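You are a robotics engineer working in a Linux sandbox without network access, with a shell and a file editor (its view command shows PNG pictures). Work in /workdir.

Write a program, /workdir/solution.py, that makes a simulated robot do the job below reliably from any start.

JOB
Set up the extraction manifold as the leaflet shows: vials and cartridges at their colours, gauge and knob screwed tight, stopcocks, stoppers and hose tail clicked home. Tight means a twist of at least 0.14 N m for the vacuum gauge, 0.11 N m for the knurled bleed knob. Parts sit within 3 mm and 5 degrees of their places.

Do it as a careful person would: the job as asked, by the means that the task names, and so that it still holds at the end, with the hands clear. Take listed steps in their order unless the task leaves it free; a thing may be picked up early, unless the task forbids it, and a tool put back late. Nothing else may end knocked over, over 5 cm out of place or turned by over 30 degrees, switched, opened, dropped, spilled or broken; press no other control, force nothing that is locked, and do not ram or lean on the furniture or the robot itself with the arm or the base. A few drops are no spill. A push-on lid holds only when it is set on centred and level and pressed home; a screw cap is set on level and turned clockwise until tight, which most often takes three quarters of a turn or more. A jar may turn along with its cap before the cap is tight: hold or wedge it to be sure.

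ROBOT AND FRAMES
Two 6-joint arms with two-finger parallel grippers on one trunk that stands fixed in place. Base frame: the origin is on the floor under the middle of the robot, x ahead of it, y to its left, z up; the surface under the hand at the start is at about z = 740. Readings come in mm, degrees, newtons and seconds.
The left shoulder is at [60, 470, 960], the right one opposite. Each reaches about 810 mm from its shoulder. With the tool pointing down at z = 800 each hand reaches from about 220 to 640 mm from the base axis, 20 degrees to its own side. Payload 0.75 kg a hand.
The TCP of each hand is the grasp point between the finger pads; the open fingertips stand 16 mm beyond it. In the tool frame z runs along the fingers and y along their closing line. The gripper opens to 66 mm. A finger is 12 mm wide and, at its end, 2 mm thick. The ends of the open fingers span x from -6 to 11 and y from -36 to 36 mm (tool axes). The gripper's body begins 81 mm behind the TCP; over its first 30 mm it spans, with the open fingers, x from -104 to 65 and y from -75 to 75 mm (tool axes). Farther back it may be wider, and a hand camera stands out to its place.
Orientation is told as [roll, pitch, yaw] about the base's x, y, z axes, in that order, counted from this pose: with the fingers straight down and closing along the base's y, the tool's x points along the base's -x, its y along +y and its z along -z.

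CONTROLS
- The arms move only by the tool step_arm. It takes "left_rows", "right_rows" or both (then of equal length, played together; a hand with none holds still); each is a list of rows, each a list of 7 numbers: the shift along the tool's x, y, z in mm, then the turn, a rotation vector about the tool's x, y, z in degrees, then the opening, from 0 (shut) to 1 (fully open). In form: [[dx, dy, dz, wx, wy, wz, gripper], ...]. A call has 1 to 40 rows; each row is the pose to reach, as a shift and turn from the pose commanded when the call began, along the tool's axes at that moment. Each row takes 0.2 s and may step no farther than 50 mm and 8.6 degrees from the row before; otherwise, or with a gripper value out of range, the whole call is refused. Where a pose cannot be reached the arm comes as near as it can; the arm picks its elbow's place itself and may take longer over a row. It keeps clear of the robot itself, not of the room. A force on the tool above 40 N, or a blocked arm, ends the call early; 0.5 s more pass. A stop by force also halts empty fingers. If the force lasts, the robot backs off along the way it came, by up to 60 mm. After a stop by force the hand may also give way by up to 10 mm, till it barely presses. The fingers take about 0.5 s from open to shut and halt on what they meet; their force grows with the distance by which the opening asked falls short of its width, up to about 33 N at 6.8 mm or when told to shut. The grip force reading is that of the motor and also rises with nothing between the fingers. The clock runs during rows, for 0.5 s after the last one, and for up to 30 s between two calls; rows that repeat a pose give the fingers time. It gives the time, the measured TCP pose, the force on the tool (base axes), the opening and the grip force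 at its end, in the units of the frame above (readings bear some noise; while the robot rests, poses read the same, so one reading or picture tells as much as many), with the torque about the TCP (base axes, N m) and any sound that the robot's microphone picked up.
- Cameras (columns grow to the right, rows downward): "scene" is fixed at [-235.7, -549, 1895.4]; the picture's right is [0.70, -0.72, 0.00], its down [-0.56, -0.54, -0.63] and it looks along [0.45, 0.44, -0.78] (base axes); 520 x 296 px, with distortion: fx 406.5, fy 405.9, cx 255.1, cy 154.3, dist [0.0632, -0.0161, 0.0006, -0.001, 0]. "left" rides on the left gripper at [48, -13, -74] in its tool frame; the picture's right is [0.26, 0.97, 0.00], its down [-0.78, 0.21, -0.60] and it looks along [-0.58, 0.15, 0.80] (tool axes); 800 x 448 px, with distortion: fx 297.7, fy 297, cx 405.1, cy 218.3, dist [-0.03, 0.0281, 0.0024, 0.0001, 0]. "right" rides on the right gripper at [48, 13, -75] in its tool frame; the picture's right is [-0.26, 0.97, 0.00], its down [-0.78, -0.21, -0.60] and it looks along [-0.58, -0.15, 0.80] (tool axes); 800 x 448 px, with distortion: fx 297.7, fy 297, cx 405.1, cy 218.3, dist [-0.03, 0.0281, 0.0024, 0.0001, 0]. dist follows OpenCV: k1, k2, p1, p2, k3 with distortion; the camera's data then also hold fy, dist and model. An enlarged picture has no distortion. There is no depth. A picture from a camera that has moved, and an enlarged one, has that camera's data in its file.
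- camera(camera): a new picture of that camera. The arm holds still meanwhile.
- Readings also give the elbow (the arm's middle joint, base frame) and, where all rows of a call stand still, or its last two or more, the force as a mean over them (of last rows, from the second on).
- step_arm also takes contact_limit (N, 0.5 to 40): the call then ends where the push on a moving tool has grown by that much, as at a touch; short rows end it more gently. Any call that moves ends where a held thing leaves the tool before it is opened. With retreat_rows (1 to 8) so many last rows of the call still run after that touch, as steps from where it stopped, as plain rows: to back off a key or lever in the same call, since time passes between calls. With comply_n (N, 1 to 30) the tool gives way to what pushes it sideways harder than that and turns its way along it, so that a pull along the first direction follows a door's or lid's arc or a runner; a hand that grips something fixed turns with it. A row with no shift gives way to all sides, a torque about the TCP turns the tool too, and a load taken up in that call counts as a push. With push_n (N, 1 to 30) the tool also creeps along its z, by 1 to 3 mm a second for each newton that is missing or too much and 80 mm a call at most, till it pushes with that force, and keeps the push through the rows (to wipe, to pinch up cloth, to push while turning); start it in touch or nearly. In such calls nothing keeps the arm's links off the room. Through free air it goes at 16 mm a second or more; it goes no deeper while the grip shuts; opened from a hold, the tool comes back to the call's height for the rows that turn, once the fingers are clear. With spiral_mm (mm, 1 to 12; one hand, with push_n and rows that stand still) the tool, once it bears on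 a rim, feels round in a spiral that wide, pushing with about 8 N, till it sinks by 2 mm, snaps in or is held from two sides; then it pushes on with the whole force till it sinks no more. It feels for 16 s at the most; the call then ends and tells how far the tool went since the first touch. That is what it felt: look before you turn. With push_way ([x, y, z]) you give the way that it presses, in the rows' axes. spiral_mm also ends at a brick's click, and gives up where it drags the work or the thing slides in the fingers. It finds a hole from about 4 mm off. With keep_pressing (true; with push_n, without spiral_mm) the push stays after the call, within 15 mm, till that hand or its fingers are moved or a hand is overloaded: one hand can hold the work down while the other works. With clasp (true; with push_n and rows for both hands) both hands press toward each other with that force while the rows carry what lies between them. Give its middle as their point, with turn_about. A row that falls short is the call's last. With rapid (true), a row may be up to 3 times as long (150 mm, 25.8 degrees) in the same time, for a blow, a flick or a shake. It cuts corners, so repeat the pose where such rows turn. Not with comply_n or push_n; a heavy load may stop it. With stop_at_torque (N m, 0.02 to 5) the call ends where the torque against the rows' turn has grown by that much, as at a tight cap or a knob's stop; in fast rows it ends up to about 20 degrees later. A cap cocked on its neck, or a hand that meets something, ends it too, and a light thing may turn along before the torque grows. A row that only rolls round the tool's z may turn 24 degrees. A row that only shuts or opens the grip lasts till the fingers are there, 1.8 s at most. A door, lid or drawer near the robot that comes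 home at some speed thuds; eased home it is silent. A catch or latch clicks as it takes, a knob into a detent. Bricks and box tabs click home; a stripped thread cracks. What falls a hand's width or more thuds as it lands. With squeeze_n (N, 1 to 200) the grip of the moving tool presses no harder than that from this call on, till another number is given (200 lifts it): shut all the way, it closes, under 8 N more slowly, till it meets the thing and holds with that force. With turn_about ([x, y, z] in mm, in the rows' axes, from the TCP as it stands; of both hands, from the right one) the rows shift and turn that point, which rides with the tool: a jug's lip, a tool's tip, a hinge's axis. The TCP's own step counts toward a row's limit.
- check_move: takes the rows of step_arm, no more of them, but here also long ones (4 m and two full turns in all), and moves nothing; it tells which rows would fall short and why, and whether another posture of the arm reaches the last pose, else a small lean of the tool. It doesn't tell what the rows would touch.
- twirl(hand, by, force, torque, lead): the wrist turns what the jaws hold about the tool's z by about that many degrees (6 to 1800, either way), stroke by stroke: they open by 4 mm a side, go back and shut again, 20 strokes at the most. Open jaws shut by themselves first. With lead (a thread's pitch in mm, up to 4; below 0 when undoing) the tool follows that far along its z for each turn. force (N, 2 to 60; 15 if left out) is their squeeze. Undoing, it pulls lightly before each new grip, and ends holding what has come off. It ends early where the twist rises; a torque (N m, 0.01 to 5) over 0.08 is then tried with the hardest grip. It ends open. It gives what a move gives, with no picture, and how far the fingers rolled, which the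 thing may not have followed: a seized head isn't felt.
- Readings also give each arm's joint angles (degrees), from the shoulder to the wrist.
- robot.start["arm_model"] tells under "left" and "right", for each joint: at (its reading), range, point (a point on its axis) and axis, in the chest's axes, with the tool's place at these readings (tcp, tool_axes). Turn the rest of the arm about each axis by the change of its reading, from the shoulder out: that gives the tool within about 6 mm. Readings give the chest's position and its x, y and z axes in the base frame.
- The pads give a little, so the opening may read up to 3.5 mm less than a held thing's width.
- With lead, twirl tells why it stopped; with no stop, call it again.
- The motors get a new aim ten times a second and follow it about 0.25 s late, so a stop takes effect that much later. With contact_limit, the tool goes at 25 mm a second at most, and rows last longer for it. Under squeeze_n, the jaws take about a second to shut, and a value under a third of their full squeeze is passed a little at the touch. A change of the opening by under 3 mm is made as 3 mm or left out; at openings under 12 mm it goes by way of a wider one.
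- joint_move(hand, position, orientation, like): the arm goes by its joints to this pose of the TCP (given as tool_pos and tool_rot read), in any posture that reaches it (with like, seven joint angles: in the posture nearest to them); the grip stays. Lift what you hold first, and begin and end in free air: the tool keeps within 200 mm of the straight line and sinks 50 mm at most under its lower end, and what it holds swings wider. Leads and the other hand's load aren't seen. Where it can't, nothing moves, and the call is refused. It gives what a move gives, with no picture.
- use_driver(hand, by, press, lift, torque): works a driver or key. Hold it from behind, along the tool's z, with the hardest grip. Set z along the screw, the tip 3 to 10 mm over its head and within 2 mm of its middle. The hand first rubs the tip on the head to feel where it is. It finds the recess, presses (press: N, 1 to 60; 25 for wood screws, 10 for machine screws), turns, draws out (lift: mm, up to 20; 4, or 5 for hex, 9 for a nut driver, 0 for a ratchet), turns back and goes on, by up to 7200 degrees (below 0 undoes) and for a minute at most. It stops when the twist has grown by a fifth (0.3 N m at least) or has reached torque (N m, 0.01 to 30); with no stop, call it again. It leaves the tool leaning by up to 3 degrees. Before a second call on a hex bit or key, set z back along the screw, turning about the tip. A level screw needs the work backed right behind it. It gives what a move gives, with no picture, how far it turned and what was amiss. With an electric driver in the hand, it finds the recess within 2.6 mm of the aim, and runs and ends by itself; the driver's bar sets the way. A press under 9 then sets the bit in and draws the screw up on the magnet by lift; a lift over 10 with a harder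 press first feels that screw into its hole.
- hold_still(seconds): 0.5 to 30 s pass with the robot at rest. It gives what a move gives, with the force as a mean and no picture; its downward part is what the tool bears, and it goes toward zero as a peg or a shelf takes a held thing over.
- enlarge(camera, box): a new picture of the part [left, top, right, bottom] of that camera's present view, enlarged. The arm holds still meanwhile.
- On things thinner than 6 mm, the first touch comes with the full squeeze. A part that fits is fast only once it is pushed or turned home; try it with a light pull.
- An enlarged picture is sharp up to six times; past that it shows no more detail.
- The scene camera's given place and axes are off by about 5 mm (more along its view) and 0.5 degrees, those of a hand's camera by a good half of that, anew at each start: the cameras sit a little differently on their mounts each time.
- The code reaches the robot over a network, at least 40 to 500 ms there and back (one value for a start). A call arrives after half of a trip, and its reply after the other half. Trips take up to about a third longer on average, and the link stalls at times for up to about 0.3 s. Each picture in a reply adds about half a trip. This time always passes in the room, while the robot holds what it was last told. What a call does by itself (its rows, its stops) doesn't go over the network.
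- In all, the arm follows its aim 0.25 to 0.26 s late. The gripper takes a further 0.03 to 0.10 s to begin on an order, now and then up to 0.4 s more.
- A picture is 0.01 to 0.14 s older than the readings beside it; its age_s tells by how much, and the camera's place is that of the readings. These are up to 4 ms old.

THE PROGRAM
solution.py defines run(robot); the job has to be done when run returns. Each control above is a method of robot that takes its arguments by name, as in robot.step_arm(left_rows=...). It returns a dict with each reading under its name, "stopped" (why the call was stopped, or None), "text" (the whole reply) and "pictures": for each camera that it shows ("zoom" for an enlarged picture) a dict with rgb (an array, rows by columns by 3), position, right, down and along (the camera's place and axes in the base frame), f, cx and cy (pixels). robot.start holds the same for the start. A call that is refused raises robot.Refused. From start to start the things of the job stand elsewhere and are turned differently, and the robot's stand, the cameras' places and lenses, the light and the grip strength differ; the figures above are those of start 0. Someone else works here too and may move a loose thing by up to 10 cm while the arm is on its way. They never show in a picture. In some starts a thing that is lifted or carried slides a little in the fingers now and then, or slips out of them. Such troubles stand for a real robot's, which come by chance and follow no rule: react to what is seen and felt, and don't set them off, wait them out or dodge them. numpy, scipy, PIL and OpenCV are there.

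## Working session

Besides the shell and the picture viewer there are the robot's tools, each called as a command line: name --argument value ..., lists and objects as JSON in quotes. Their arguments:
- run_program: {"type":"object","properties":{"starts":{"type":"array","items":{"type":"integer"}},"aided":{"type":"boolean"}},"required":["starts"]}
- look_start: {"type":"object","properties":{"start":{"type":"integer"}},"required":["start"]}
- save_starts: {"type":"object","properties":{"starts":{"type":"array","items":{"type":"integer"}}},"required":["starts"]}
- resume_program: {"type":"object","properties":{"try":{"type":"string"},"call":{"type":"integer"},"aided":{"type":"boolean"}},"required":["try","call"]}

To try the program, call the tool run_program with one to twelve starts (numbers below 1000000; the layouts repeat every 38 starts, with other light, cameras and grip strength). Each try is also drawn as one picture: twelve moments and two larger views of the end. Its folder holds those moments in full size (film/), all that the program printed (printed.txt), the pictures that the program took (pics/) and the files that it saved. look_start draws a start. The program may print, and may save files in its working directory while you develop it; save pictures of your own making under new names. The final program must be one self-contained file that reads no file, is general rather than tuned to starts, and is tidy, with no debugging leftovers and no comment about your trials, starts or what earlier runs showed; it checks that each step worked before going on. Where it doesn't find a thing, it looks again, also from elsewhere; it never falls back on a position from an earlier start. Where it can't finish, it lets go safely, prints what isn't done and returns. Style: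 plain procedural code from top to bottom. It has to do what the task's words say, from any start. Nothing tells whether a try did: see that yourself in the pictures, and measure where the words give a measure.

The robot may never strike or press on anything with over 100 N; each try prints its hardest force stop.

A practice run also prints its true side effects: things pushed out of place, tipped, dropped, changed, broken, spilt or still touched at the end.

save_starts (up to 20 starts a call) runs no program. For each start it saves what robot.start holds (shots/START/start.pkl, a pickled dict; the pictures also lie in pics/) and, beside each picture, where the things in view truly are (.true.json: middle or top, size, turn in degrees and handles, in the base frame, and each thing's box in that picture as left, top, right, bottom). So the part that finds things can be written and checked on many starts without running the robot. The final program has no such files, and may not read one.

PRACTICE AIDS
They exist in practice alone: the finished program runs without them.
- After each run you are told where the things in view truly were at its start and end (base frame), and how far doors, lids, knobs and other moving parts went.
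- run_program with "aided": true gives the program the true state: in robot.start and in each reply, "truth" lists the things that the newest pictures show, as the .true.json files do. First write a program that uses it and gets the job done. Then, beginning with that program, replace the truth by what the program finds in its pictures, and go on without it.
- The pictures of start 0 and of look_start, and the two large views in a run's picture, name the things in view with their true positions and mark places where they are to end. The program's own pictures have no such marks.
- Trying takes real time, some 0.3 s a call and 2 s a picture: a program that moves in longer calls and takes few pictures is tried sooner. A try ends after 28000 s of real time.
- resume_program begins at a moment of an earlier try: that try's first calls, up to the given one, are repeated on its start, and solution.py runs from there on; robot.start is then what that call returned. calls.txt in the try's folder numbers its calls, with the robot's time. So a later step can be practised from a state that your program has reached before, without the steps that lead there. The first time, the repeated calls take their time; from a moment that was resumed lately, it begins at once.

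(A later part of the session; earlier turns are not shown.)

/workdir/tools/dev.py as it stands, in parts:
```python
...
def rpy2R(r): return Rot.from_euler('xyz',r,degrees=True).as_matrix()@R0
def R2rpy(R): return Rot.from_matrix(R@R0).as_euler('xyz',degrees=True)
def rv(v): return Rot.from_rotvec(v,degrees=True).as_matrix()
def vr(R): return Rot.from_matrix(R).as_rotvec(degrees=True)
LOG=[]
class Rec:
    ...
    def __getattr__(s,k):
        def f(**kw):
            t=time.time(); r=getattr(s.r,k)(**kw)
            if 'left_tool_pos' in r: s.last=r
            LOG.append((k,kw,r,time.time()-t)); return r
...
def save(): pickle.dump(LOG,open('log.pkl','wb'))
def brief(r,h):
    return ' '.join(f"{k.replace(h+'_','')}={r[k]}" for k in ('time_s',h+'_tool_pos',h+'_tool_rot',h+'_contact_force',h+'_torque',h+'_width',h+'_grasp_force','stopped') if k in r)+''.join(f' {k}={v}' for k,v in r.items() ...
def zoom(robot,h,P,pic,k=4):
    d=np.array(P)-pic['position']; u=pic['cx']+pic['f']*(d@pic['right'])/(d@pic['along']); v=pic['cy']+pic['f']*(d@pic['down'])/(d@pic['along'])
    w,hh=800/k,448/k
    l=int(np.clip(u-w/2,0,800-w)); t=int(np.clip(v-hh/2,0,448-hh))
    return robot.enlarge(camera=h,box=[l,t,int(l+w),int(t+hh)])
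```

View /workdir/v/a.png

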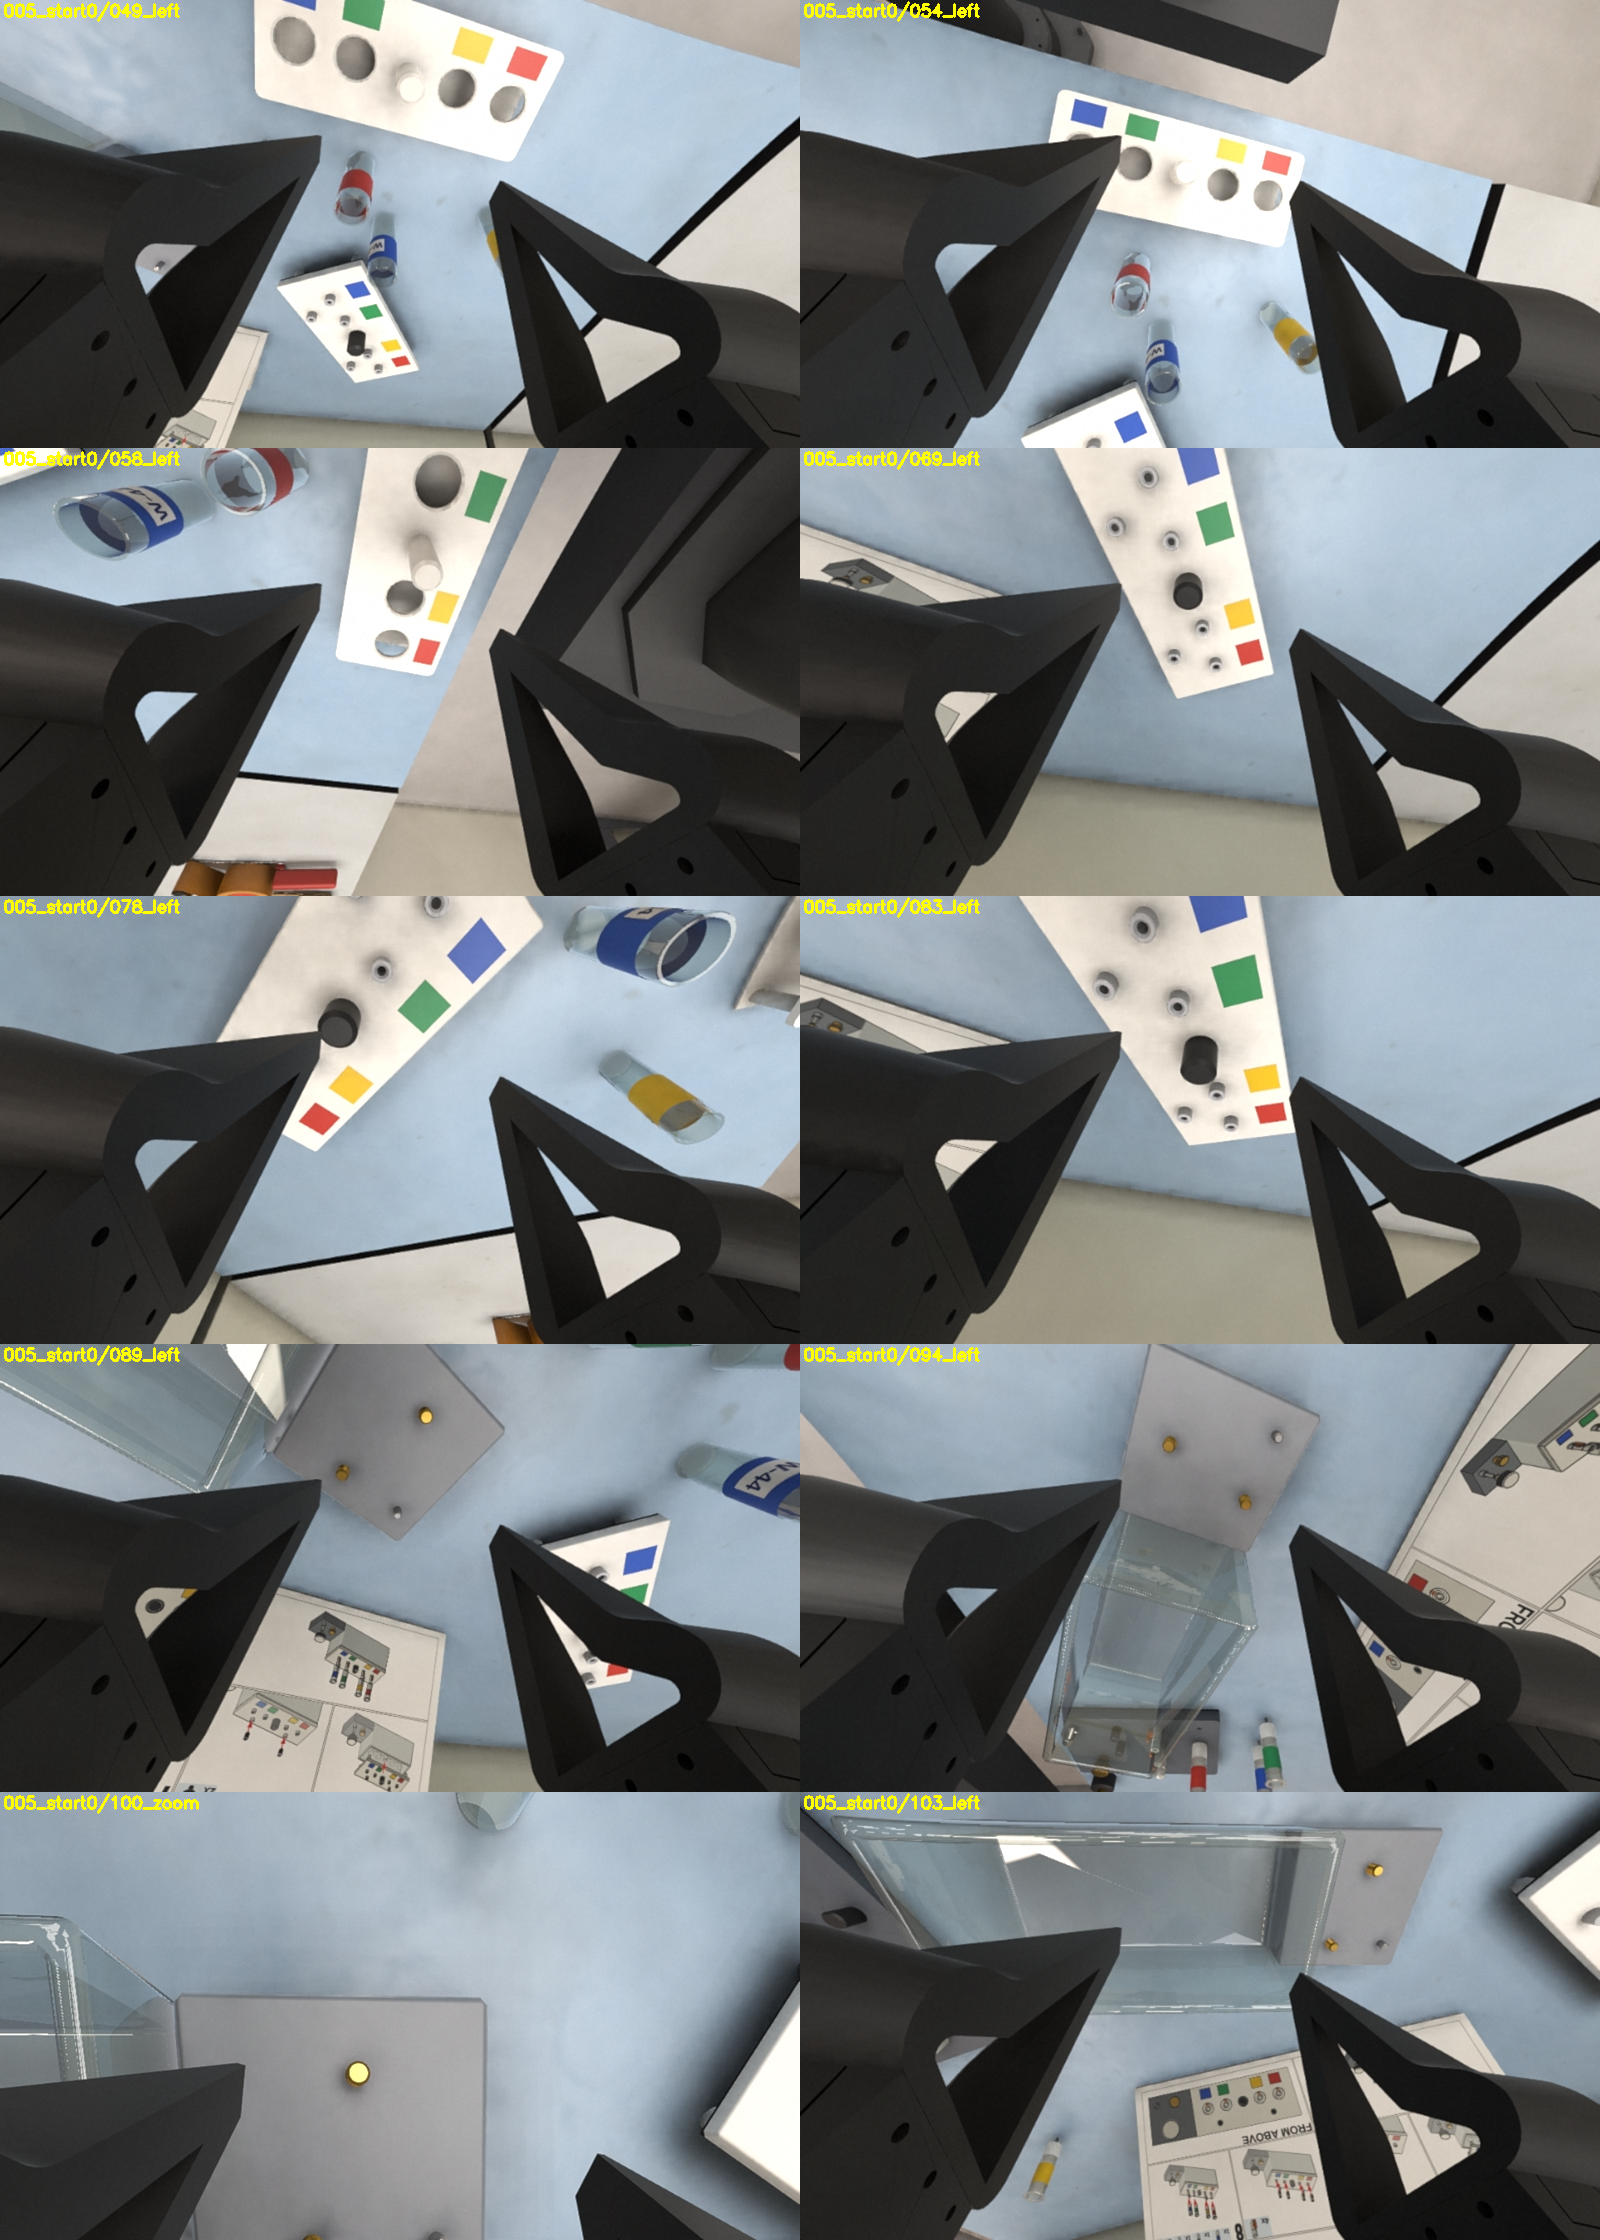

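```bash
cd /workdir; cat > tools/ana.py <<'E'
import numpy as np, cv2, pickle, json
from scipy.optimize import least_squares
from scipy.spatial.transform import Rotation as Rot
from scipy import ndimage as ndi
np.set_printoptions(precision=2,suppress=True,linewidth=170)
def K(p): return np.array([[p['f'],0,p['cx']],[0,p.get('fy',p['f']),p['cy']],[0,0,1.]])
def D(p): return np.array(p.get('dist',np.zeros(5)),float)
def camR(p):
    U,_,V=np.linalg.svd(np.array([p['right'],p['down'],p['along']]).T); return U@V
def undist(p,uv): return cv2.undistortPoints(np.array(uv,float).reshape(-1,1,2),K(p),D(p)).reshape(-1,2)
def proj(p,X,R=None,t=None):
    R=camR(p) if R is None else R; t=p['position'] if t is None else t
    Xc=(np.asarray(X,float)-t)@R
    return cv2.projectPoints(Xc.reshape(-1,1,3),np.zeros(3),np.zeros(3),K(p),D(p))[0].reshape(-1,2)
def rect(p,Rcm,tcm,x0,x1,y0,y1,s=4,z=0):
    xs,ys=np.meshgrid(np.arange(x0,x1,1/s),np.arange(y1,y0,-1/s))
    X=np.stack([xs,ys,np.full_like(xs,z)],-1).reshape(-1,3)@Rcm.T+tcm
    uv=cv2.projectPoints(X.reshape(-1,1,3),np.zeros(3),np.zeros(3),K(p),D(p))[0].reshape(*xs.shape,2).astype(np.float32)
    return cv2.remap(p['rgb'],uv[...,0],uv[...,1],cv2.INTER_CUBIC)
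def grid(im,x0,x1,y0,y1,s,step=10):
    im=np.ascontiguousarray(im[...,::-1]); o=im.copy()
    for x in range(int(np.ceil(x0/step)*step),int(x1),step):
        u=int(round((x-x0)*s)); cv2.line(o,(u,0),(u,im.shape[0]),(255,0,255),1)
    for y in range(int(np.ceil(y0/step)*step),int(y1),step):
        v=int(round((y1-y)*s)); cv2.line(o,(0,v),(im.shape[1],v),(255,0,255),1)
    o=cv2.addWeighted(o,.3,im,.7,0)
    for x in range(int(np.ceil(x0/step/2)*step*2),int(x1),step*2): cv2.putText(o,str(x),(int((x-x0)*s)-8,10),0,.35,(0,0,0),1)
    for y in range(int(np.ceil(y0/step/2)*step*2),int(y1),step*2): cv2.putText(o,str(y),(0,int((y1-y)*s)+3),0,.35,(0,0,0),1)
    return o
def pics(run):
    L=pickle.load(open(f'runs/{run}/log.pkl','rb')); out=[]; last=L[0][2]
    for i,(k,kw,r,t) in enumerate(L):
        if 'left_tool_pos' in r: last=r
        if k in('camera','enlarge'):
            p=list(r['pictures'].values())[0]; p['hand']=kw['camera']; p['rd']=last; p['i']=i; p['zoom']=k=='enlarge'; out.append(p)
    return out
E
python3 - <<'E'
import sys; sys.path.insert(0,'tools')
from ana import *
P=pics('005_start0')
F=[p for p in P if not p['zoom']]
# corners picked in the pictures
p=F[9+1] # carrier
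print([ (i,p['hand'],p['i']) for i,p in enumerate(F)])
outs=[]
for idx,uv,L,W in [(10,[(260,88),(507,153),(486,249),(239,190)],220,90),(9,[(262,-60),(566,52),(514,164),(254,96)],220,90)]:
    pass
p=F[15+0]
for i in (13,14,15,16): cv2.imwrite(f'v/t{i}.png',F[i]['rgb'][...,::-1])
def blobs(p):
    hsv=cv2.cvtColor(p['rgb'],cv2.COLOR_RGB2HSV); H,S,V=[hsv[...,i].astype(int) for i in range(3)]
    o={}
    for c,m in dict(r=(H<8)|(H>170),y=(H>15)&(H<32),g=(H>50)&(H<85),b=(H>105)&(H<125)).items():
        n,l,st,ce=cv2.connectedComponentsWithStats((m&(S>110)&(V>90)).astype(np.uint8))
        o[c]=[(ce[j].round(1).tolist(),int(st[j,4])) for j in range(1,n) if st[j,4]>60]
    return o
for i in range(9,17): print(i,F[i]['i'],blobs(F[i]))
E
```

```text
[(0, 'right', 3), (1, 'right', 7), (2, 'right', 11), (3, 'right', 15), (4, 'right', 19), (5, 'right', 23), (6, 'right', 27), (7, 'right', 31), (8, 'right', 35), (9, 'left', 40), (10, 'left', 44), (11, 'left', 48), (12, 'left', 52), (13, 'left', 56), (14, 'left', 60), (15, 'left', 64), (16, 'left', 68), (17, 'left', 72), (18, 'left', 76), (19, 'left', 80), (20, 'left', 84)]
9 40 {'r': [([526.2, 63.3], 803), ([357.7, 180.3], 468), ([400.4, 360.8], 119)], 'y': [([471.9, 45.3], 899), ([493.0, 243.4], 180), ([390.9, 345.1], 155)], 'g': [([362.2, 11.3], 755), ([370.5, 311.5], 169)], 'b': [([304.6, 2.7], 143), ([386.4, 247.7], 342), ([357.4, 289.4], 237)]}
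10 44 {'r': [([476.1, 162.6], 421), ([335.5, 270.9], 237)], 'y': [([431.0, 150.5], 467), ([487.8, 332.2], 597), ([509.0, 356.4], 86)], 'g': [([339.9, 126.5], 391)], 'b': [([288.3, 113.1], 629), ([366.1, 352.8], 360), ([330.3, 426.6], 555)]}
11 48 {'r': [([278.5, 20.9], 791), ([426.0, 203.2], 430), ([303.5, 430.9], 1248)], 'y': [([442.8, 158.9], 606)], 'g': [([489.0, 32.3], 117)], 'b': [([4.9, 2.2], 64), ([154.8, 70.2], 1198)]}
12 52 {'r': [([510.7, 158.3], 674)], 'y': [([360.4, 17.9], 1081)], 'g': [([340.5, 136.1], 658), ([774.2, 160.3], 1097), ([486.7, 251.5], 306)], 'b': [([630.3, 133.5], 1273), ([699.6, 175.8], 884), ([332.5, 185.7], 500)]}
13 56 {'r': [([449.4, 204.0], 473)], 'y': [([439.2, 165.6], 635)], 'g': [([405.2, 71.2], 70)], 'b': [([397.8, 14.6], 1004)]}
14 60 {'r': [([579.6, 125.3], 1244), ([250.9, 358.7], 61)], 'y': [([520.5, 110.1], 1379), ([142.7, 269.1], 107)], 'g': [([8.4, 31.5], 647), ([403.1, 80.8], 1373)], 'b': [([333.3, 62.9], 1650)]}
15 64 {'r': [([318.7, 222.6], 654)], 'y': [([350.4, 188.7], 866), ([656.6, 199.7], 1698)], 'g': [], 'b': [([624.6, 43.8], 2234), ([476.2, 54.7], 1639)]}
16 68 {'r': [([470.8, 216.6], 471)], 'y': [([462.1, 182.0], 743)], 'g': [([437.7, 85.0], 1631)], 'b': [([417.2, 13.8], 1438)]}
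```

```bash
cd /workdir; cat >> tools/ana.py <<'E'
def sample(im,uv):
    uv=np.asarray(uv,np.float32); sh=uv.shape[:-1]
    return cv2.remap(im,uv.reshape(-1,uv.shape[-2],2)[...,0],uv.reshape(-1,uv.shape[-2],2)[...,1],cv2.INTER_LINEAR,borderMode=cv2.BORDER_REPLICATE).reshape(*sh,-1)
def cproj(p,Xc): return cv2.projectPoints(np.asarray(Xc,float).reshape(-1,1,3),np.zeros(3),np.zeros(3),K(p),D(p))[0].reshape(-1,2)
def poly(pts,z=0,step=4,m=3):
    X=[];T=[];pts=np.array(pts,float)
    for a,b in zip(pts,np.roll(pts,-1,0)):
        L=np.linalg.norm(b-a);t=(b-a)/L
        for s in np.linspace(m,L-m,max(2,int(L/step))): X.append([*(a+s*t),z]);T.append([*t,0])
    return np.array(X),np.array(T)
def box(cx,cy,w,h,z=0,step=4,m=3): return poly([(cx-w/2,cy-h/2),(cx+w/2,cy-h/2),(cx+w/2,cy+h/2),(cx-w/2,cy+h/2)],z,step,m)
def circ(cx,cy,r,z,n=16):
    a=np.arange(n)*2*np.pi/n
    return np.stack([cx+r*np.cos(a),cy+r*np.sin(a),np.full(n,z)],1),np.stack([-np.sin(a),np.cos(a),0*a],1)
def cat(L): return np.concatenate([l[0] for l in L]),np.concatenate([l[1] for l in L])
def edgefit(p,R,t,X,T,ranges=(8,4,2,2),dark=70):
    im=p['rgb'].astype(np.float32); H,W=im.shape[:2]
    for rg in ranges:
        uv=cproj(p,X@R.T+t); d=cproj(p,(X+.1*T)@R.T+t)-uv; d/=np.linalg.norm(d,axis=1)[:,None]; n=np.stack([-d[:,1],d[:,0]],1)
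        s=np.arange(-rg-1,rg+1.01,.25); pr=sample(im,uv[:,None]+n[:,None]*s[None,:,None])
        g=np.linalg.norm(pr[:,8:]-pr[:,:-8],axis=2); k=g.argmax(1); ss=s[4:-4]
        w=np.maximum(g-.6*g.max(1)[:,None],0)*(abs(ss[None]-ss[k][:,None])<2); off=(w*ss).sum(1)/(w.sum(1)+1e-9)
        ok=(g.max(1)>15)&(uv[:,0]>3)&(uv[:,0]<W-4)&(uv[:,1]>3)&(uv[:,1]<H-4)&(pr.max(2).min(1)>dark)
        tg=uv+n*off[:,None]
        f=lambda x:((cproj(p,X[ok]@(Rot.from_rotvec(x[:3]).as_matrix()@R).T+t+x[3:])-tg[ok])*n[ok]).sum(1)
        r=least_squares(f,np.zeros(6),loss='cauchy',f_scale=max(.3,rg/6),x_scale=[.01]*3+[1]*3); R=Rot.from_rotvec(r.x[:3]).as_matrix()@R;t=t+r.x[3:]
    return R,t,np.median(abs(r.fun)),ok.sum(),(ok,tg,n)
def pnp(p,X,uv):
    ok,r,t=cv2.solvePnP(np.array(X,float),np.array(uv,float),K(p),D(p),flags=cv2.SOLVEPNP_SQPNP); return cv2.Rodrigues(r)[0],t.ravel()
E
python3 - <<'E'
import sys; sys.path.insert(0,'tools')
from ana import *
P=pics('005_start0')
F=[p for p in P if not p['zoom']]
outs=[]
p=F[10]; R,t=pnp(p,[(110,-45,0),(-110,-45,0),(-110,45,0),(110,45,0)],[(260,88),(507,153),(486,249),(239,190)])
R,t,e,n,_=edgefit(p,R,t,*box(0,0,220,90,m=8),dark=75); print(e,n,camR(p)@t+p['position'],camR(p)@R)
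outs.append(grid(rect(p,R,t,-130,130,-60,60,5),-130,130,-60,60,5))
p=F[14]; cv2.imwrite('v/b.png',np.vstack([F[14]['rgb'],F[12]['rgb']])[...,::-1])
cv2.imwrite('v/a.png',np.vstack(outs))
E
```

```text
0.10279552416075188 121 [284.85 514.96 772.82] [[-0.01  1.   -0.01]
 [-1.   -0.01  0.02]
 [ 0.02  0.01  1.  ]]
```

View /workdir/v/a.png

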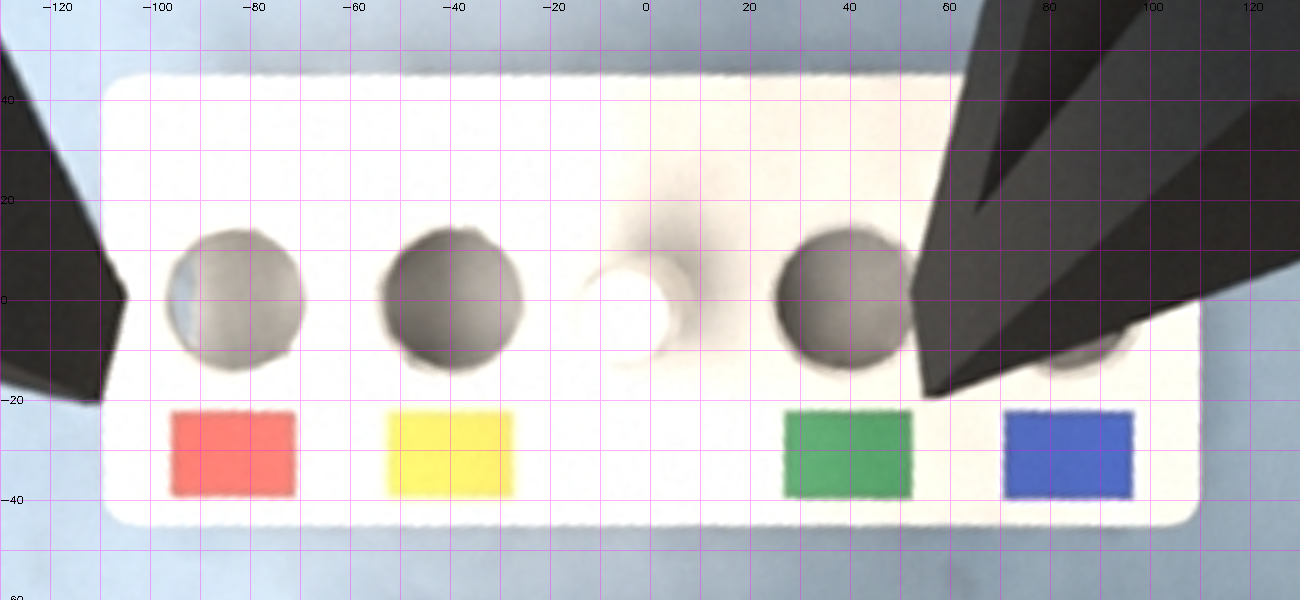

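View /workdir/v/b.png

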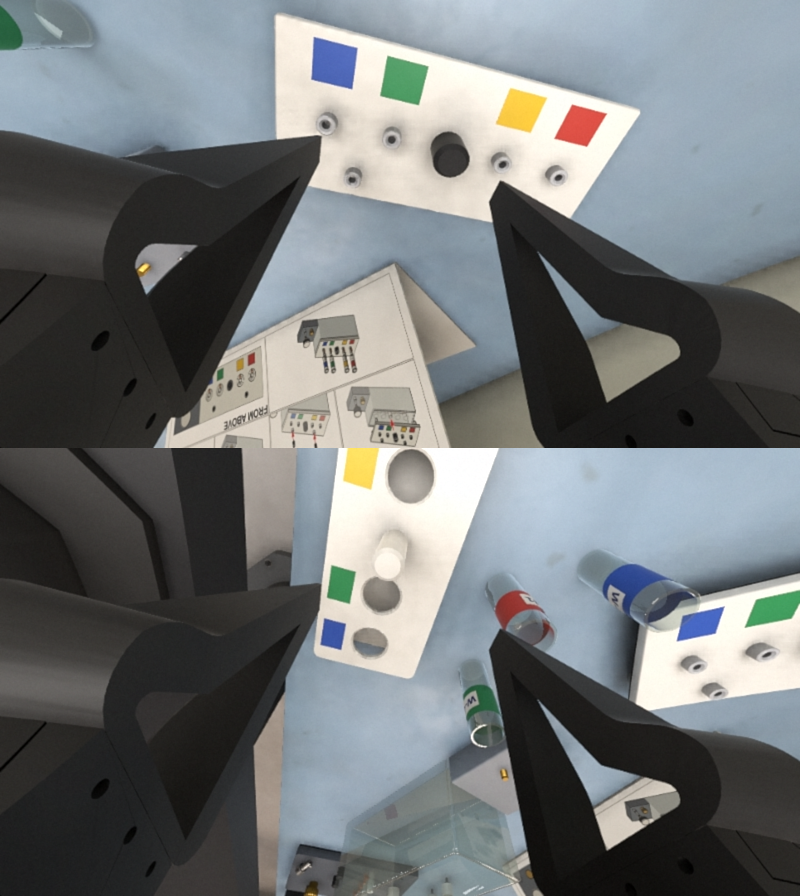

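```bash
cd /workdir; cat >> tools/ana.py <<'E'
def blobs(p,amin=60):
    hsv=cv2.cvtColor(p['rgb'],cv2.COLOR_RGB2HSV); H,S,V=[hsv[...,i].astype(int) for i in range(3)]
    o=[]
    for m in ((H<8)|(H>170),(H>15)&(H<34),(H>50)&(H<85),(H>105)&(H<125)):
        n,l,st,ce=cv2.connectedComponentsWithStats((m&(S>95)&(V>60)).astype(np.uint8))
        o.append([(ce[j],int(st[j,4])) for j in range(1,n) if st[j,4]>amin])
    return o
XS=[-84,-40,40,84]
def Rz(a): return Rot.from_euler('z',a,degrees=True).as_matrix()
def initplate(p,c,yaw,sy,z):
    Rw=Rz(yaw); tw=np.array([c[0],c[1],z]); Rc=camR(p)
    R=Rc.T@Rw; t=Rc.T@(tw-p['position'])
    uv=cproj(p,np.array([(x,sy,0) for x in XS])@R.T+t); B=blobs(p); X=[];U=[]
    for k in range(4):
        if B[k]:
            b=min(B[k],key=lambda b:np.linalg.norm(b[0]-uv[k]))
            if np.linalg.norm(b[0]-uv[k])<p['f']*.15 and 15<b[0][1]<430 and 15<b[0][0]<785: X.append((XS[k],sy,0));U.append(b[0])
    if len(X)<2: return None
    X=np.array(X,float);U=np.array(U)
    def f(x):
        Q=Rot.from_rotvec(x[:3]).as_matrix()
        return np.r_[(cproj(p,(X@R.T+t)@Q.T+x[3:])-U).ravel(),x[:3]/.05,x[3:]/6]
    x=least_squares(f,np.zeros(6),loss='soft_l1').x; Q=Rot.from_rotvec(x[:3]).as_matrix()
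    return Q@R,Q@t+x[3:]
E
python3 - <<'E'
import sys; sys.path.insert(0,'tools')
from ana import *
P=pics('005_start0')
F=[p for p in P if not p['zoom']]
p=F[14]; R,t=initplate(p,(618,541),-147,-34,778)
R,t,e,n,_=edgefit(p,R,t,*cat([box(0,0,240,110,m=8)]),dark=75,ranges=(20,10,5,3,2)); print(e,n,camR(p)@t+p['position'],camR(p)@R)
o=[grid(rect(p,R,t,-130,130,-65,65,5),-130,130,-65,65,5)]
# the leaflet's top view
L=pics
im=cv2.imread('runs/004_start0/pics/004_zoom.png')
src=np.float32([(293,8),(563,132),(535,219),(267,108)]); 
dst=np.float32([(228,-55),(-120,-55),(-120,55),(228,55)]); dst=np.float32(np.c_[(dst[:,0]+130)*3.5,(65-dst[:,1])*3.5])
w=cv2.warpPerspective(im,cv2.getPerspectiveTransform(src,dst),(1300,455),flags=cv2.INTER_CUBIC)
o.append(grid(w[...,::-1],-130,241,-65,65,3.5))
cv2.imwrite('v/a.png',np.vstack(o))
E
```

```text
0.1022923600613859 144 [624.51 535.42 768.86] [[-0.85  0.53 -0.01]
 [-0.53 -0.85  0.04]
 [ 0.01  0.04  1.  ]]
```

View /workdir/v/a.png

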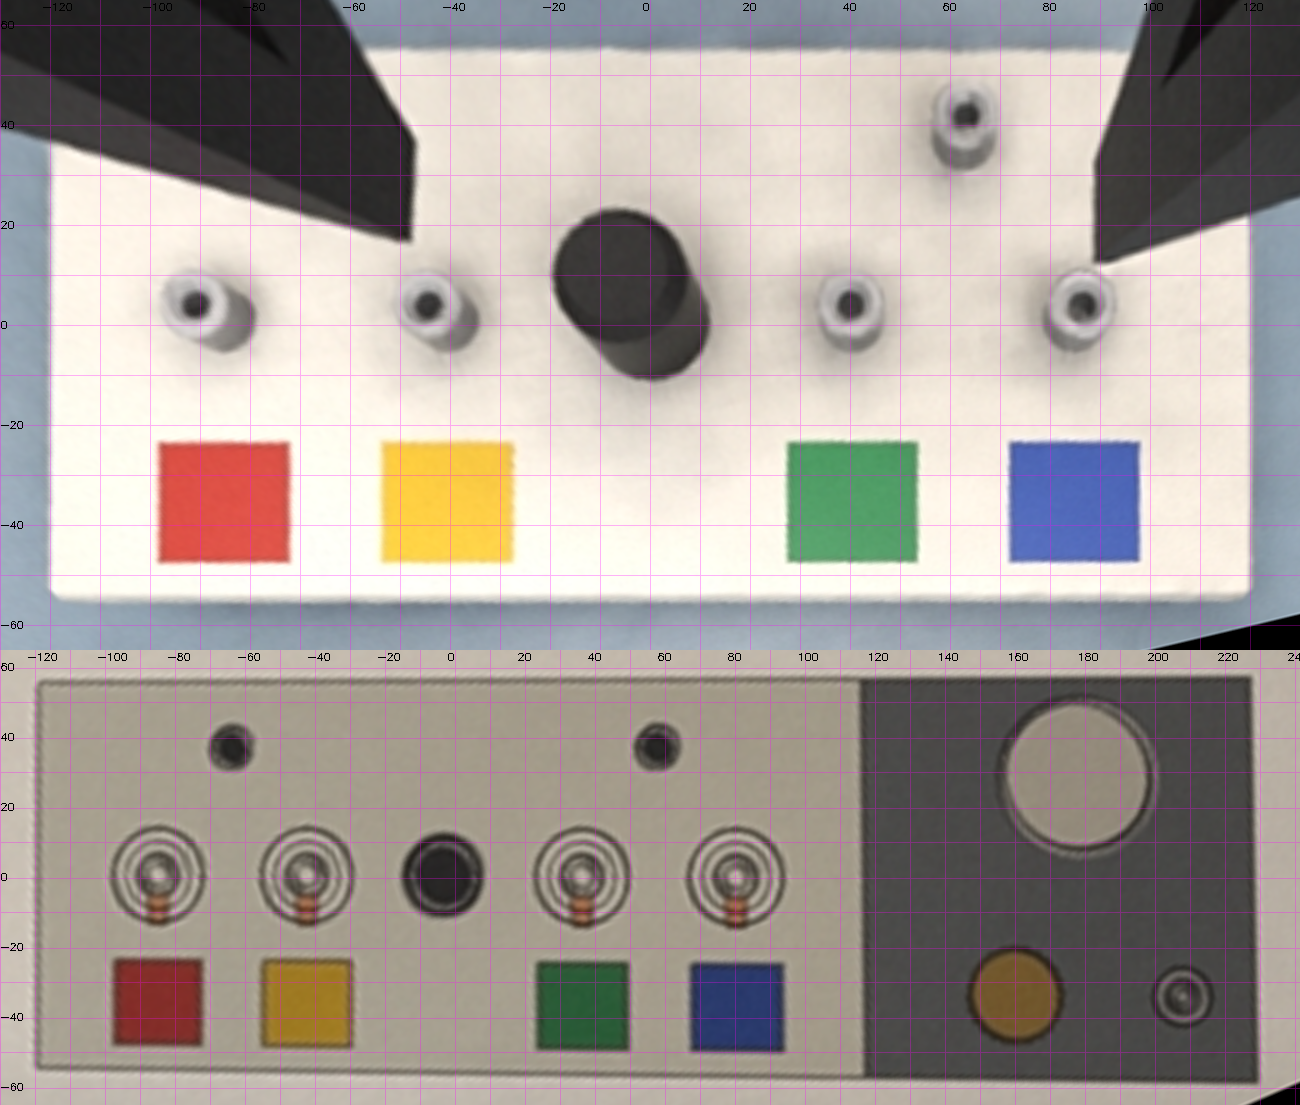

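```bash
cd /workdir; cat >> tools/dev.py <<'E'
SIDE={'left':1,'right':-1}
L1,L2,L3,A1=305.94,300.,199.7,11.31
def ax(a,d): v=np.zeros(3); v[a]=d; return rv(v)
def chain(h,q):
    """q: six joints. points and axes of joints, tool pose"""
    s=SIDE[h]; S=np.array([60,470*s,960.])
    Ra=ax(2,-s*q[0]); Rb=Ra@ax(1,q[1]); E=S+Rb@[60,0,300]; Rc=Rb@ax(1,q[2]); W=E+Rc@[0,0,L2]
    Rd=Rc@ax(2,-s*q[3]); Re=Rd@ax(1,q[4]); Rf=Re@ax(2,-s*q[5])
    return np.array([S,S,E,W,W,W]),np.array([-s*Ra[:,2],Ra[:,1],Ra[:,1],-s*Rc[:,2],Rd[:,1],-s*Re[:,2]]),W+L3*Rf[:,2],Rf
def fk(h,q): return chain(h,q)[2:]
def jac(h,q):
    P,A,p,R=chain(h,q); return np.vstack([np.cross(A,p-P).T*np.pi/180,A.T])
def ik(h,p,R,near=None):
    s=SIDE[h]; d=np.asarray(p)-L3*R[:,2]-[60,470*s,960.]
    q0=-s*np.degrees(np.arctan2(d[1],d[0])); r=np.hypot(d[0],d[1]); D=np.linalg.norm(d)
    c=(D*D-L1*L1-L2*L2)/(2*L1*L2)
    if abs(c)>1: return None
    e=np.arccos(c); q1=np.degrees(np.arctan2(r,d[2])-np.arctan2(L2*np.sin(e),L1+L2*np.cos(e)))-A1; q2=np.degrees(e)+A1
    M=(ax(2,-s*q0)@ax(1,q1+q2)).T@R
    a,b,c=Rot.from_matrix(M).as_euler('ZYZ',degrees=True)
    return np.array([q0,q1,q2,-s*a,b,-s*c])
def joints(r,h): return np.array(r[h+'_joint angles'])[[0,1,3,4,5,6]]
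def pose(r,h): return np.array(r[h+'_tool_pos']),rpy2R(r[h+'_tool_rot'])
def row(p0,R0_,p,R,g): return [*(R0_.T@(p-p0)),*vr(R0_.T@R),g]
E
python3 - <<'E'
import sys; sys.path.insert(0,'tools')
from dev import *
np.set_printoptions(precision=2,suppress=True,linewidth=170)
L=pickle.load(open('runs/005_start0/log.pkl','rb'))
cmd=None
for k,kw,r,t in L:
    if k=='joint_move': cmd=kw
    if k=='hold_still':
        h=cmd['hand']; q=joints(r,h); p,R=fk(h,q); pm,Rm=pose(r,h)
        qc=ik(h,cmd['position'],rpy2R(cmd['orientation'])); qm=ik(h,pm,Rm)
        tau=jac(h,q).T@np.r_[np.array(r[h+'_contact_force'])/1000*180/np.pi,r[h+'_torque']]
        print(h[0],p-pm,vr(R@Rm.T),'ik',qm-q,'lag',qc-qm,'tau',tau)
E
```

```text
r [-0.05  0.42  0.13] [-0.02  0.05  0.06] ik [-0.03 -0.07  0.13 -0.02 -0.12  0.04] lag [-0.07 -0.24 -0.14 -0.08  0.03 -0.04] tau [ 0.44 -1.87 -2.04  0.2  -0.42  0.  ]
r [-0.    0.65  0.31] [0.02 0.04 0.1 ] ik [-0.06 -0.1   0.24 -0.03 -0.16  0.  ] lag [-0.13 -0.41 -0.6   0.3   0.15 -0.19] tau [ 1.    0.7   3.4  -0.2   2.32  0.05]
r [ 0.2   0.33 -0.32] [-0.03  0.02 -0.05] ik [-0.01 -0.11  0.12  0.   -0.04 -0.06] lag [ 0.11 -2.4   0.18  0.1  -0.45 -0.14] tau [-0.04 -0.2  -3.95  0.06 -2.62  0.06]
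r [0.65 0.24 0.07] [ 0.05 -0.06  0.01] ik [ 0.03 -0.06  0.11  0.01  0.02  0.04] lag [ 0.07 -2.25 -0.02 -0.01 -0.11  0.16] tau [-0.07  0.16 -3.16 -0.03 -2.19 -0.05]
r [0.61 0.41 0.39] [ 0.09  0.05 -0.04] ik [ 0.09 -0.03  0.15 -0.15 -0.03  0.15] lag [ 0.09 -2.05  0.07 -0.17 -0.13 -0.35] tau [ 0.05  0.34 -3.37 -0.31 -1.93  0.09]
r [ 0.66  0.13 -0.1 ] [-0.04 -0.05  0.06] ik [ 0.03 -0.09  0.13  0.07 -0.04  0.05] lag [-0.08 -0.27 -0.68  0.23  0.15 -0.4 ] tau [ 0.31  0.66  3.55  0.07  1.93 -0.02]
r [ 0.13  0.48 -0.23] [ 0.03 -0.09  0.08] ik [-0.06 -0.05  0.02  0.06  0.11 -0.01] lag [ 0.03 -1.99  0.29 -0.26 -0.29  0.28] tau [ 0.21 -0.07 -3.34  0.13 -1.85  0.01]
r [ 0.1  -0.01 -0.83] [-0.02  0.12 -0.03] ik [ 0.03 -0.13 -0.   -0.05  0.02  0.03] lag [-0.14 -0.54 -0.21  0.16 -0.16 -0.29] tau [ 0.78 -0.01  2.11  0.1   1.53  0.04]
r [ 0.53  0.29 -0.23] [-0.1  -0.    0.05] ik [-0.03 -0.16  0.15  0.13 -0.05 -0.06] lag [-0.11 -1.44  0.03 -0.14 -0.37 -0.36] tau [ 0.02  0.05 -2.96  0.24 -1.48  0.07]
l [0.71 0.26 0.54] [-0.01 -0.01 -0.04] ik [ 0.03 -0.09  0.2  -0.01 -0.1   0.08] lag [-0.3  -1.34 -0.01  0.11 -0.15 -0.35] tau [ 0.3   0.08 -2.94  0.25 -1.61  0.02]
l [0.4  0.21 0.35] [-0.07  0.03  0.04] ik [ 0.07 -0.07  0.15 -0.04 -0.12  0.06] lag [ 0.16  0.04 -0.66 -0.24  0.38  0.34] tau [-0.2   0.29  2.59  0.09  0.81 -0.02]
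l [0.54 0.11 0.48] [-0.02 -0.05  0.06] ik [ 0.03 -0.02  0.13 -0.04 -0.06 -0.01] lag [-0.09 -1.49  0.05 -0.06 -0.21  0.34] tau [ 0.08 -0.09 -3.39 -0.04 -1.83 -0.06]
l [0.86 0.26 0.34] [ 0.02 -0.03  0.  ] ik [ 0.01 -0.11  0.18  0.01 -0.04 -0.  ] lag [ 0.02 -1.3  -0.11 -0.01 -0.03 -0.17] tau [ 0.32  0.46 -1.3   0.12 -1.21  0.  ]
l [ 0.36 -0.62 -0.34] [ 0.    0.09 -0.1 ] ik [-0.08 -0.16  0.21  0.01 -0.15  0.02] lag [ 0.21 -0.15 -0.98 -0.01  0.52  0.41] tau [-0.25  1.42  4.51 -0.2   3.29 -0.04]
l [ 0.23  0.08 -0.31] [ 0.09  0.05 -0.08] ik [-0.03 -0.1   0.12  0.1  -0.06  0.03] lag [ 0.16 -0.3  -0.   -0.2  -0.17 -0.1 ] tau [-0.01 -1.78 -1.2   0.03  0.01  0.06]
l [ 0.14  0.09 -0.59] [-0.1   0.04 -0.05] ik [ 0.04 -0.11  0.08 -0.09 -0.03  0.12] lag [ 0.09 -0.58 -0.37 -0.11  0.11  0.32] tau [ 0.22  0.35  2.26 -0.02  1.66 -0.05]
l [ 0.08  0.43 -0.5 ] [-0.01  0.07 -0.03] ik [ 0.06 -0.1   0.08 -0.03 -0.05  0.1 ] lag [-0.17 -2.64  0.23  0.28 -0.6  -0.43] tau [ 0.44  0.34 -3.71  0.24 -2.33  0.03]
l [ 0.29 -0.08  0.32] [ 0.03  0.05 -0.09] ik [ 0.   -0.07  0.17  0.01 -0.16  0.09] lag [ 0.27 -0.27 -0.58 -0.31  0.1   0.48] tau [-0.38  1.02  3.76 -0.05  2.06 -0.  ]
l [ 0.43  0.06 -0.33] [ 0.1  -0.04 -0.07] ik [-0.02 -0.09  0.08  0.12  0.01  0.01] lag [-0.01 -0.45 -0.28  0.08  0.03 -0.34] tau [-0.13 -1.13 -0.5   0.    0.38  0.02]
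l [-0.01 -0.15 -0.34] [ 0.09  0.11 -0.03] ik [-0.03 -0.14  0.16  0.04 -0.15  0.01] lag [ 0.22 -0.51 -0.3  -0.14  0.04  0.25] tau [-0.67  1.63  4.26  0.07  2.67 -0.08]
l [ 0.39 -0.61  0.41] [-0.11 -0.04 -0.02] ik [-0.   -0.05  0.16 -0.06 -0.02  0.03] lag [ 0.16 -2.54  0.04  0.16 -0.19  0.03] tau [ 0.23 -0.4  -4.02 -0.05 -2.71 -0.07]
```

```bash
cd /workdir; sed -i 's/L1,L2,L3,A1=305.94,300.,199.7,11.31/L1,L2,L3,A1=305.85,300.,199.7,11.227/; s/Rb@\[60,0,300\]/Rb@[59.55,0,300]/' tools/dev.py
cat > solution.py <<'E'
import sys; sys.path.insert(0,'/workdir/tools')
from dev import *
np.set_printoptions(precision=2,suppress=True,linewidth=170)
def run(robot):
    robot=Rec(robot)
    h='left'
    robot.joint_move(hand='right',position=[250,-350,1000],orientation=[0,0,0])
    pc,Rc=np.array([450,300,950.]),rpy2R([0,-20,-10])
    r=robot.joint_move(hand=h,position=pc.tolist(),orientation=R2rpy(Rc).tolist())
    q0=ik(h,pc,Rc)
    def goq(q,n=1):
        nonlocal pc,Rc
        p,R=fk(h,q)
        r=robot.step_arm(left_rows=[row(pc,Rc,p,R,1)]*n); pc,Rc=p,R
        qm=ik(h,*pose(r,h))
        print(r['time_s'],'cmd',q-q0,'got',qm-q0,'lag',q-qm,r[h+'_contact_force'],r[h+'_torque'],list(r.get('pictures',{})),round(LOG[-1][3],2))
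    for a in [0,.3,.6,.9,1.2,1.5,1.8,2.1,2.1,1.8,1.5,1.2,.9,.6,.3,0,-.3,-.6,-.9,-1.2,-1.5,-1.5,-1.5,0,0,1.5,1.5,1.5]:
        goq(q0+a*np.array([.5,1,-.7,.5,.5,.5]))
    for k in range(3):
        r=robot.hold_still(seconds=3); print(ik(h,*pose(r,h))-q0,round(LOG[-1][3],2))
    print(r['text'])
    save()
E
```

```text
(no output)
```

run_program --starts '[0]'

```text
start 0: the program ran to its end; ended at 44 s after 33 calls; force stops 0; side effects: none; picture: runs/006_start0/film.png
truly, at the start (base frame, mm): glass manifold chamber middle [436.0, 187.0, 797.0], turned 65.0 degrees; vial carrier middle [283.0, 522.0, 788.0], turned -91.0 degrees; manifold cover middle [618.0, 541.0, 772.0], turned -147.0 degrees; red collection vial middle [382.0, 501.0, 786.0], turned 145.0 degrees; red extraction cartridge middle [442.0, -133.0, 790.0], turned -95.0 degrees; yellow collection vial middle [409.0, 657.0, 786.0], turned 171.0 degrees; yellow extraction cartridge middle [667.0, -170.0, 782.0], turned 42.0 degrees; green collection vial middle [391.0, 412.0, 786.0], turned -88.0 degrees; green extraction cartridge middle [544.0, -97.0, 782.0], turned -31.0 degrees; blue collection vial middle [448.0, 540.0, 786.0], turned -27.0 degrees; blue extraction cartridge middle [535.0, -164.0, 782.0], turned -137.0 degrees; stopcock middle [382.0, -84.0, 769.0], turned -95.0 degrees; stopcock middle [378.0, -127.0, 769.0], turned -95.0 degrees; stopcock middle [375.0, -171.0, 769.0], turned -95.0 degrees; stopcock middle [556.0, -351.0, 745.0], turned -31.0 degrees; port stopper middle [326.0, -79.0, 763.0], turned -95.0 degrees
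truly, at the end (base frame, mm): glass manifold chamber middle [436.0, 187.0, 797.0], turned 65.0 degrees; vial carrier middle [283.0, 522.0, 788.0], turned -91.0 degrees; manifold cover middle [618.0, 541.0, 772.0], turned -147.0 degrees; red collection vial middle [382.0, 501.0, 786.0], turned 145.0 degrees; red extraction cartridge middle [442.0, -133.0, 790.0], turned -95.0 degrees; yellow collection vial middle [409.0, 657.0, 786.0], turned 171.0 degrees; yellow extraction cartridge middle [667.0, -170.0, 782.0], turned 42.0 degrees; green collection vial middle [391.0, 412.0, 786.0], turned -88.0 degrees; green extraction cartridge middle [544.0, -97.0, 782.0], turned -31.0 degrees; blue collection vial middle [448.0, 540.0, 786.0], turned -27.0 degrees; blue extraction cartridge middle [535.0, -164.0, 782.0], turned -137.0 degrees; stopcock middle [382.0, -84.0, 769.0], turned -95.0 degrees; stopcock middle [378.0, -127.0, 769.0], turned -95.0 degrees; stopcock middle [375.0, -171.0, 769.0], turned -95.0 degrees; stopcock middle [556.0, -351.0, 745.0], turned -31.0 degrees; port stopper middle [326.0, -79.0, 763.0], turned -95.0 degrees
.4  -0.3   0.16] [10.8, -5.6, -1.0] [0.03, 0.18, 0.07] [] 1.1
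24.6 cmd [-0.6  -1.2   0.84 -0.6  -0.6  -0.6 ] got [-0.56  0.92  0.68 -0.64 -0.2  -0.61] lag [-0.04 -2.12  0.16  0.04 -0.4   0.01] [12.2, -5.8, -0.7] [0.01, 0.15, 0.05] [] 0.99
25.6 cmd [-0.75 -1.5   1.05 -0.75 -0.75 -0.75] got [-0.7   0.6   1.09 -0.73 -0.59 -0.67] lag [-0.05 -2.1  -0.04 -0.02 -0.16 -0.08] [12.3, -6.1, 0.0] [0.16, 0.35, 0.09] [] 0.98
26.6 cmd [-0.75 -1.5   1.05 -0.75 -0.75 -0.75] got [-0.72  0.56  1.15 -0.73 -0.61 -0.69] lag [-0.03 -2.06 -0.1  -0.02 -0.14 -0.06] [10.9, -6.2, 0.5] [0.11, 0.32, 0.09] [] 0.9
27.6 cmd [-0.75 -1.5   1.05 -0.75 -0.75 -0.75] got [-0.72  0.54  1.18 -0.72 -0.62 -0.7 ] lag [-0.03 -2.04 -0.13 -0.03 -0.13 -0.05] [11.5, -5.4, -1.1] [0.15, 0.31, 0.06] [] 1.35
28.6 cmd [0. 0. 0. 0. 0. 0.] got [-0.34  0.49  0.82 -0.01 -0.17 -0.19] lag [ 0.34 -0.49 -0.82  0.01  0.17  0.19] [-7.5, 3.9, -3.0] [-0.09, -0.34, -0.1] [] 1.01
29.6 cmd [0. 0. 0. 0. 0. 0.] got [-0.32  0.46  0.85  0.03 -0.28 -0.11] lag [ 0.32 -0.46 -0.85 -0.03  0.28  0.11] [-5.3, 2.8, -2.1] [-0.04, -0.21, -0.12] [] 0.85
30.6 cmd [ 0.75  1.5  -1.05  0.75  0.75  0.75] got [ 0.52  1.52 -0.11  0.47  0.46  0.4 ] lag [ 0.23 -0.02 -0.94  0.28  0.29  0.35] [-10.3, 6.2, -2.1] [-0.1, -0.33, -0.07] [] 1.02
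31.6 cmd [ 0.75  1.5  -1.05  0.75  0.75  0.75] got [ 0.54  1.62 -0.26  0.52  0.59  0.38] lag [ 0.21 -0.12 -0.79  0.23  0.16  0.37] [-8.9, 5.4, -2.8] [-0.09, -0.36, -0.08] [] 0.95
32.6 cmd [ 0.75  1.5  -1.05  0.75  0.75  0.75] got [ 0.55  1.65 -0.34  0.52  0.64  0.39] lag [ 0.2  -0.15 -0.71  0.23  0.11  0.36] [-8.9, 5.1, -2.0] [-0.11, -0.32, -0.08] [] 1.35
[ 0.64  1.7  -0.5   0.45  0.68  0.51] 2.95
[ 0.68  1.77 -0.62  0.44  0.73  0.55] 2.89
[ 0.67  1.78 -0.54  0.43  0.64  0.55] 3.74
time_s: 44.1
left_tool_pos: [447.8, 294.5, 939.2]
left_tool_rot: [0.0, -18.1, -9.9]
left_contact_force: [-5.5, 3.2, 0.6]
left_mean force: [-4.74, 2.78, 0.07]
left_torque: [-0.01, -0.15, -0.06]
left_width: 65.9
left_grasp_force: 0.0
left_joint angles: [26.7, 6.3, 0.0, 107.7, -6.8, 48.8, 20.5]
left_elbow: [142.1, 427.9, 1252.0]
right_tool_pos: [249.1, -350.6, 996.2]
right_tool_rot: [-0.6, 0.8, 0.1]
right_contact_force: [2.6, 1.1, -0.2]
right_mean force: [1.79, 1.2, -0.46]
right_torque: [0.01, 0.04, 0.04]
right_width: 65.9
right_grasp_force: 0.0
right_joint angles: [32.3, -23.7, 0.0, 125.8, 0.0, 79.0, 32.2]
right_elbow: [3.8, -505.0, 1259.1]
chest position: [0.1, -0.1, 960.0]
chest axes: [[1.0, 0.0, 0.0], [0.0, 1.0, 0.0], [0.0, 0.0, 1.0]]
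```

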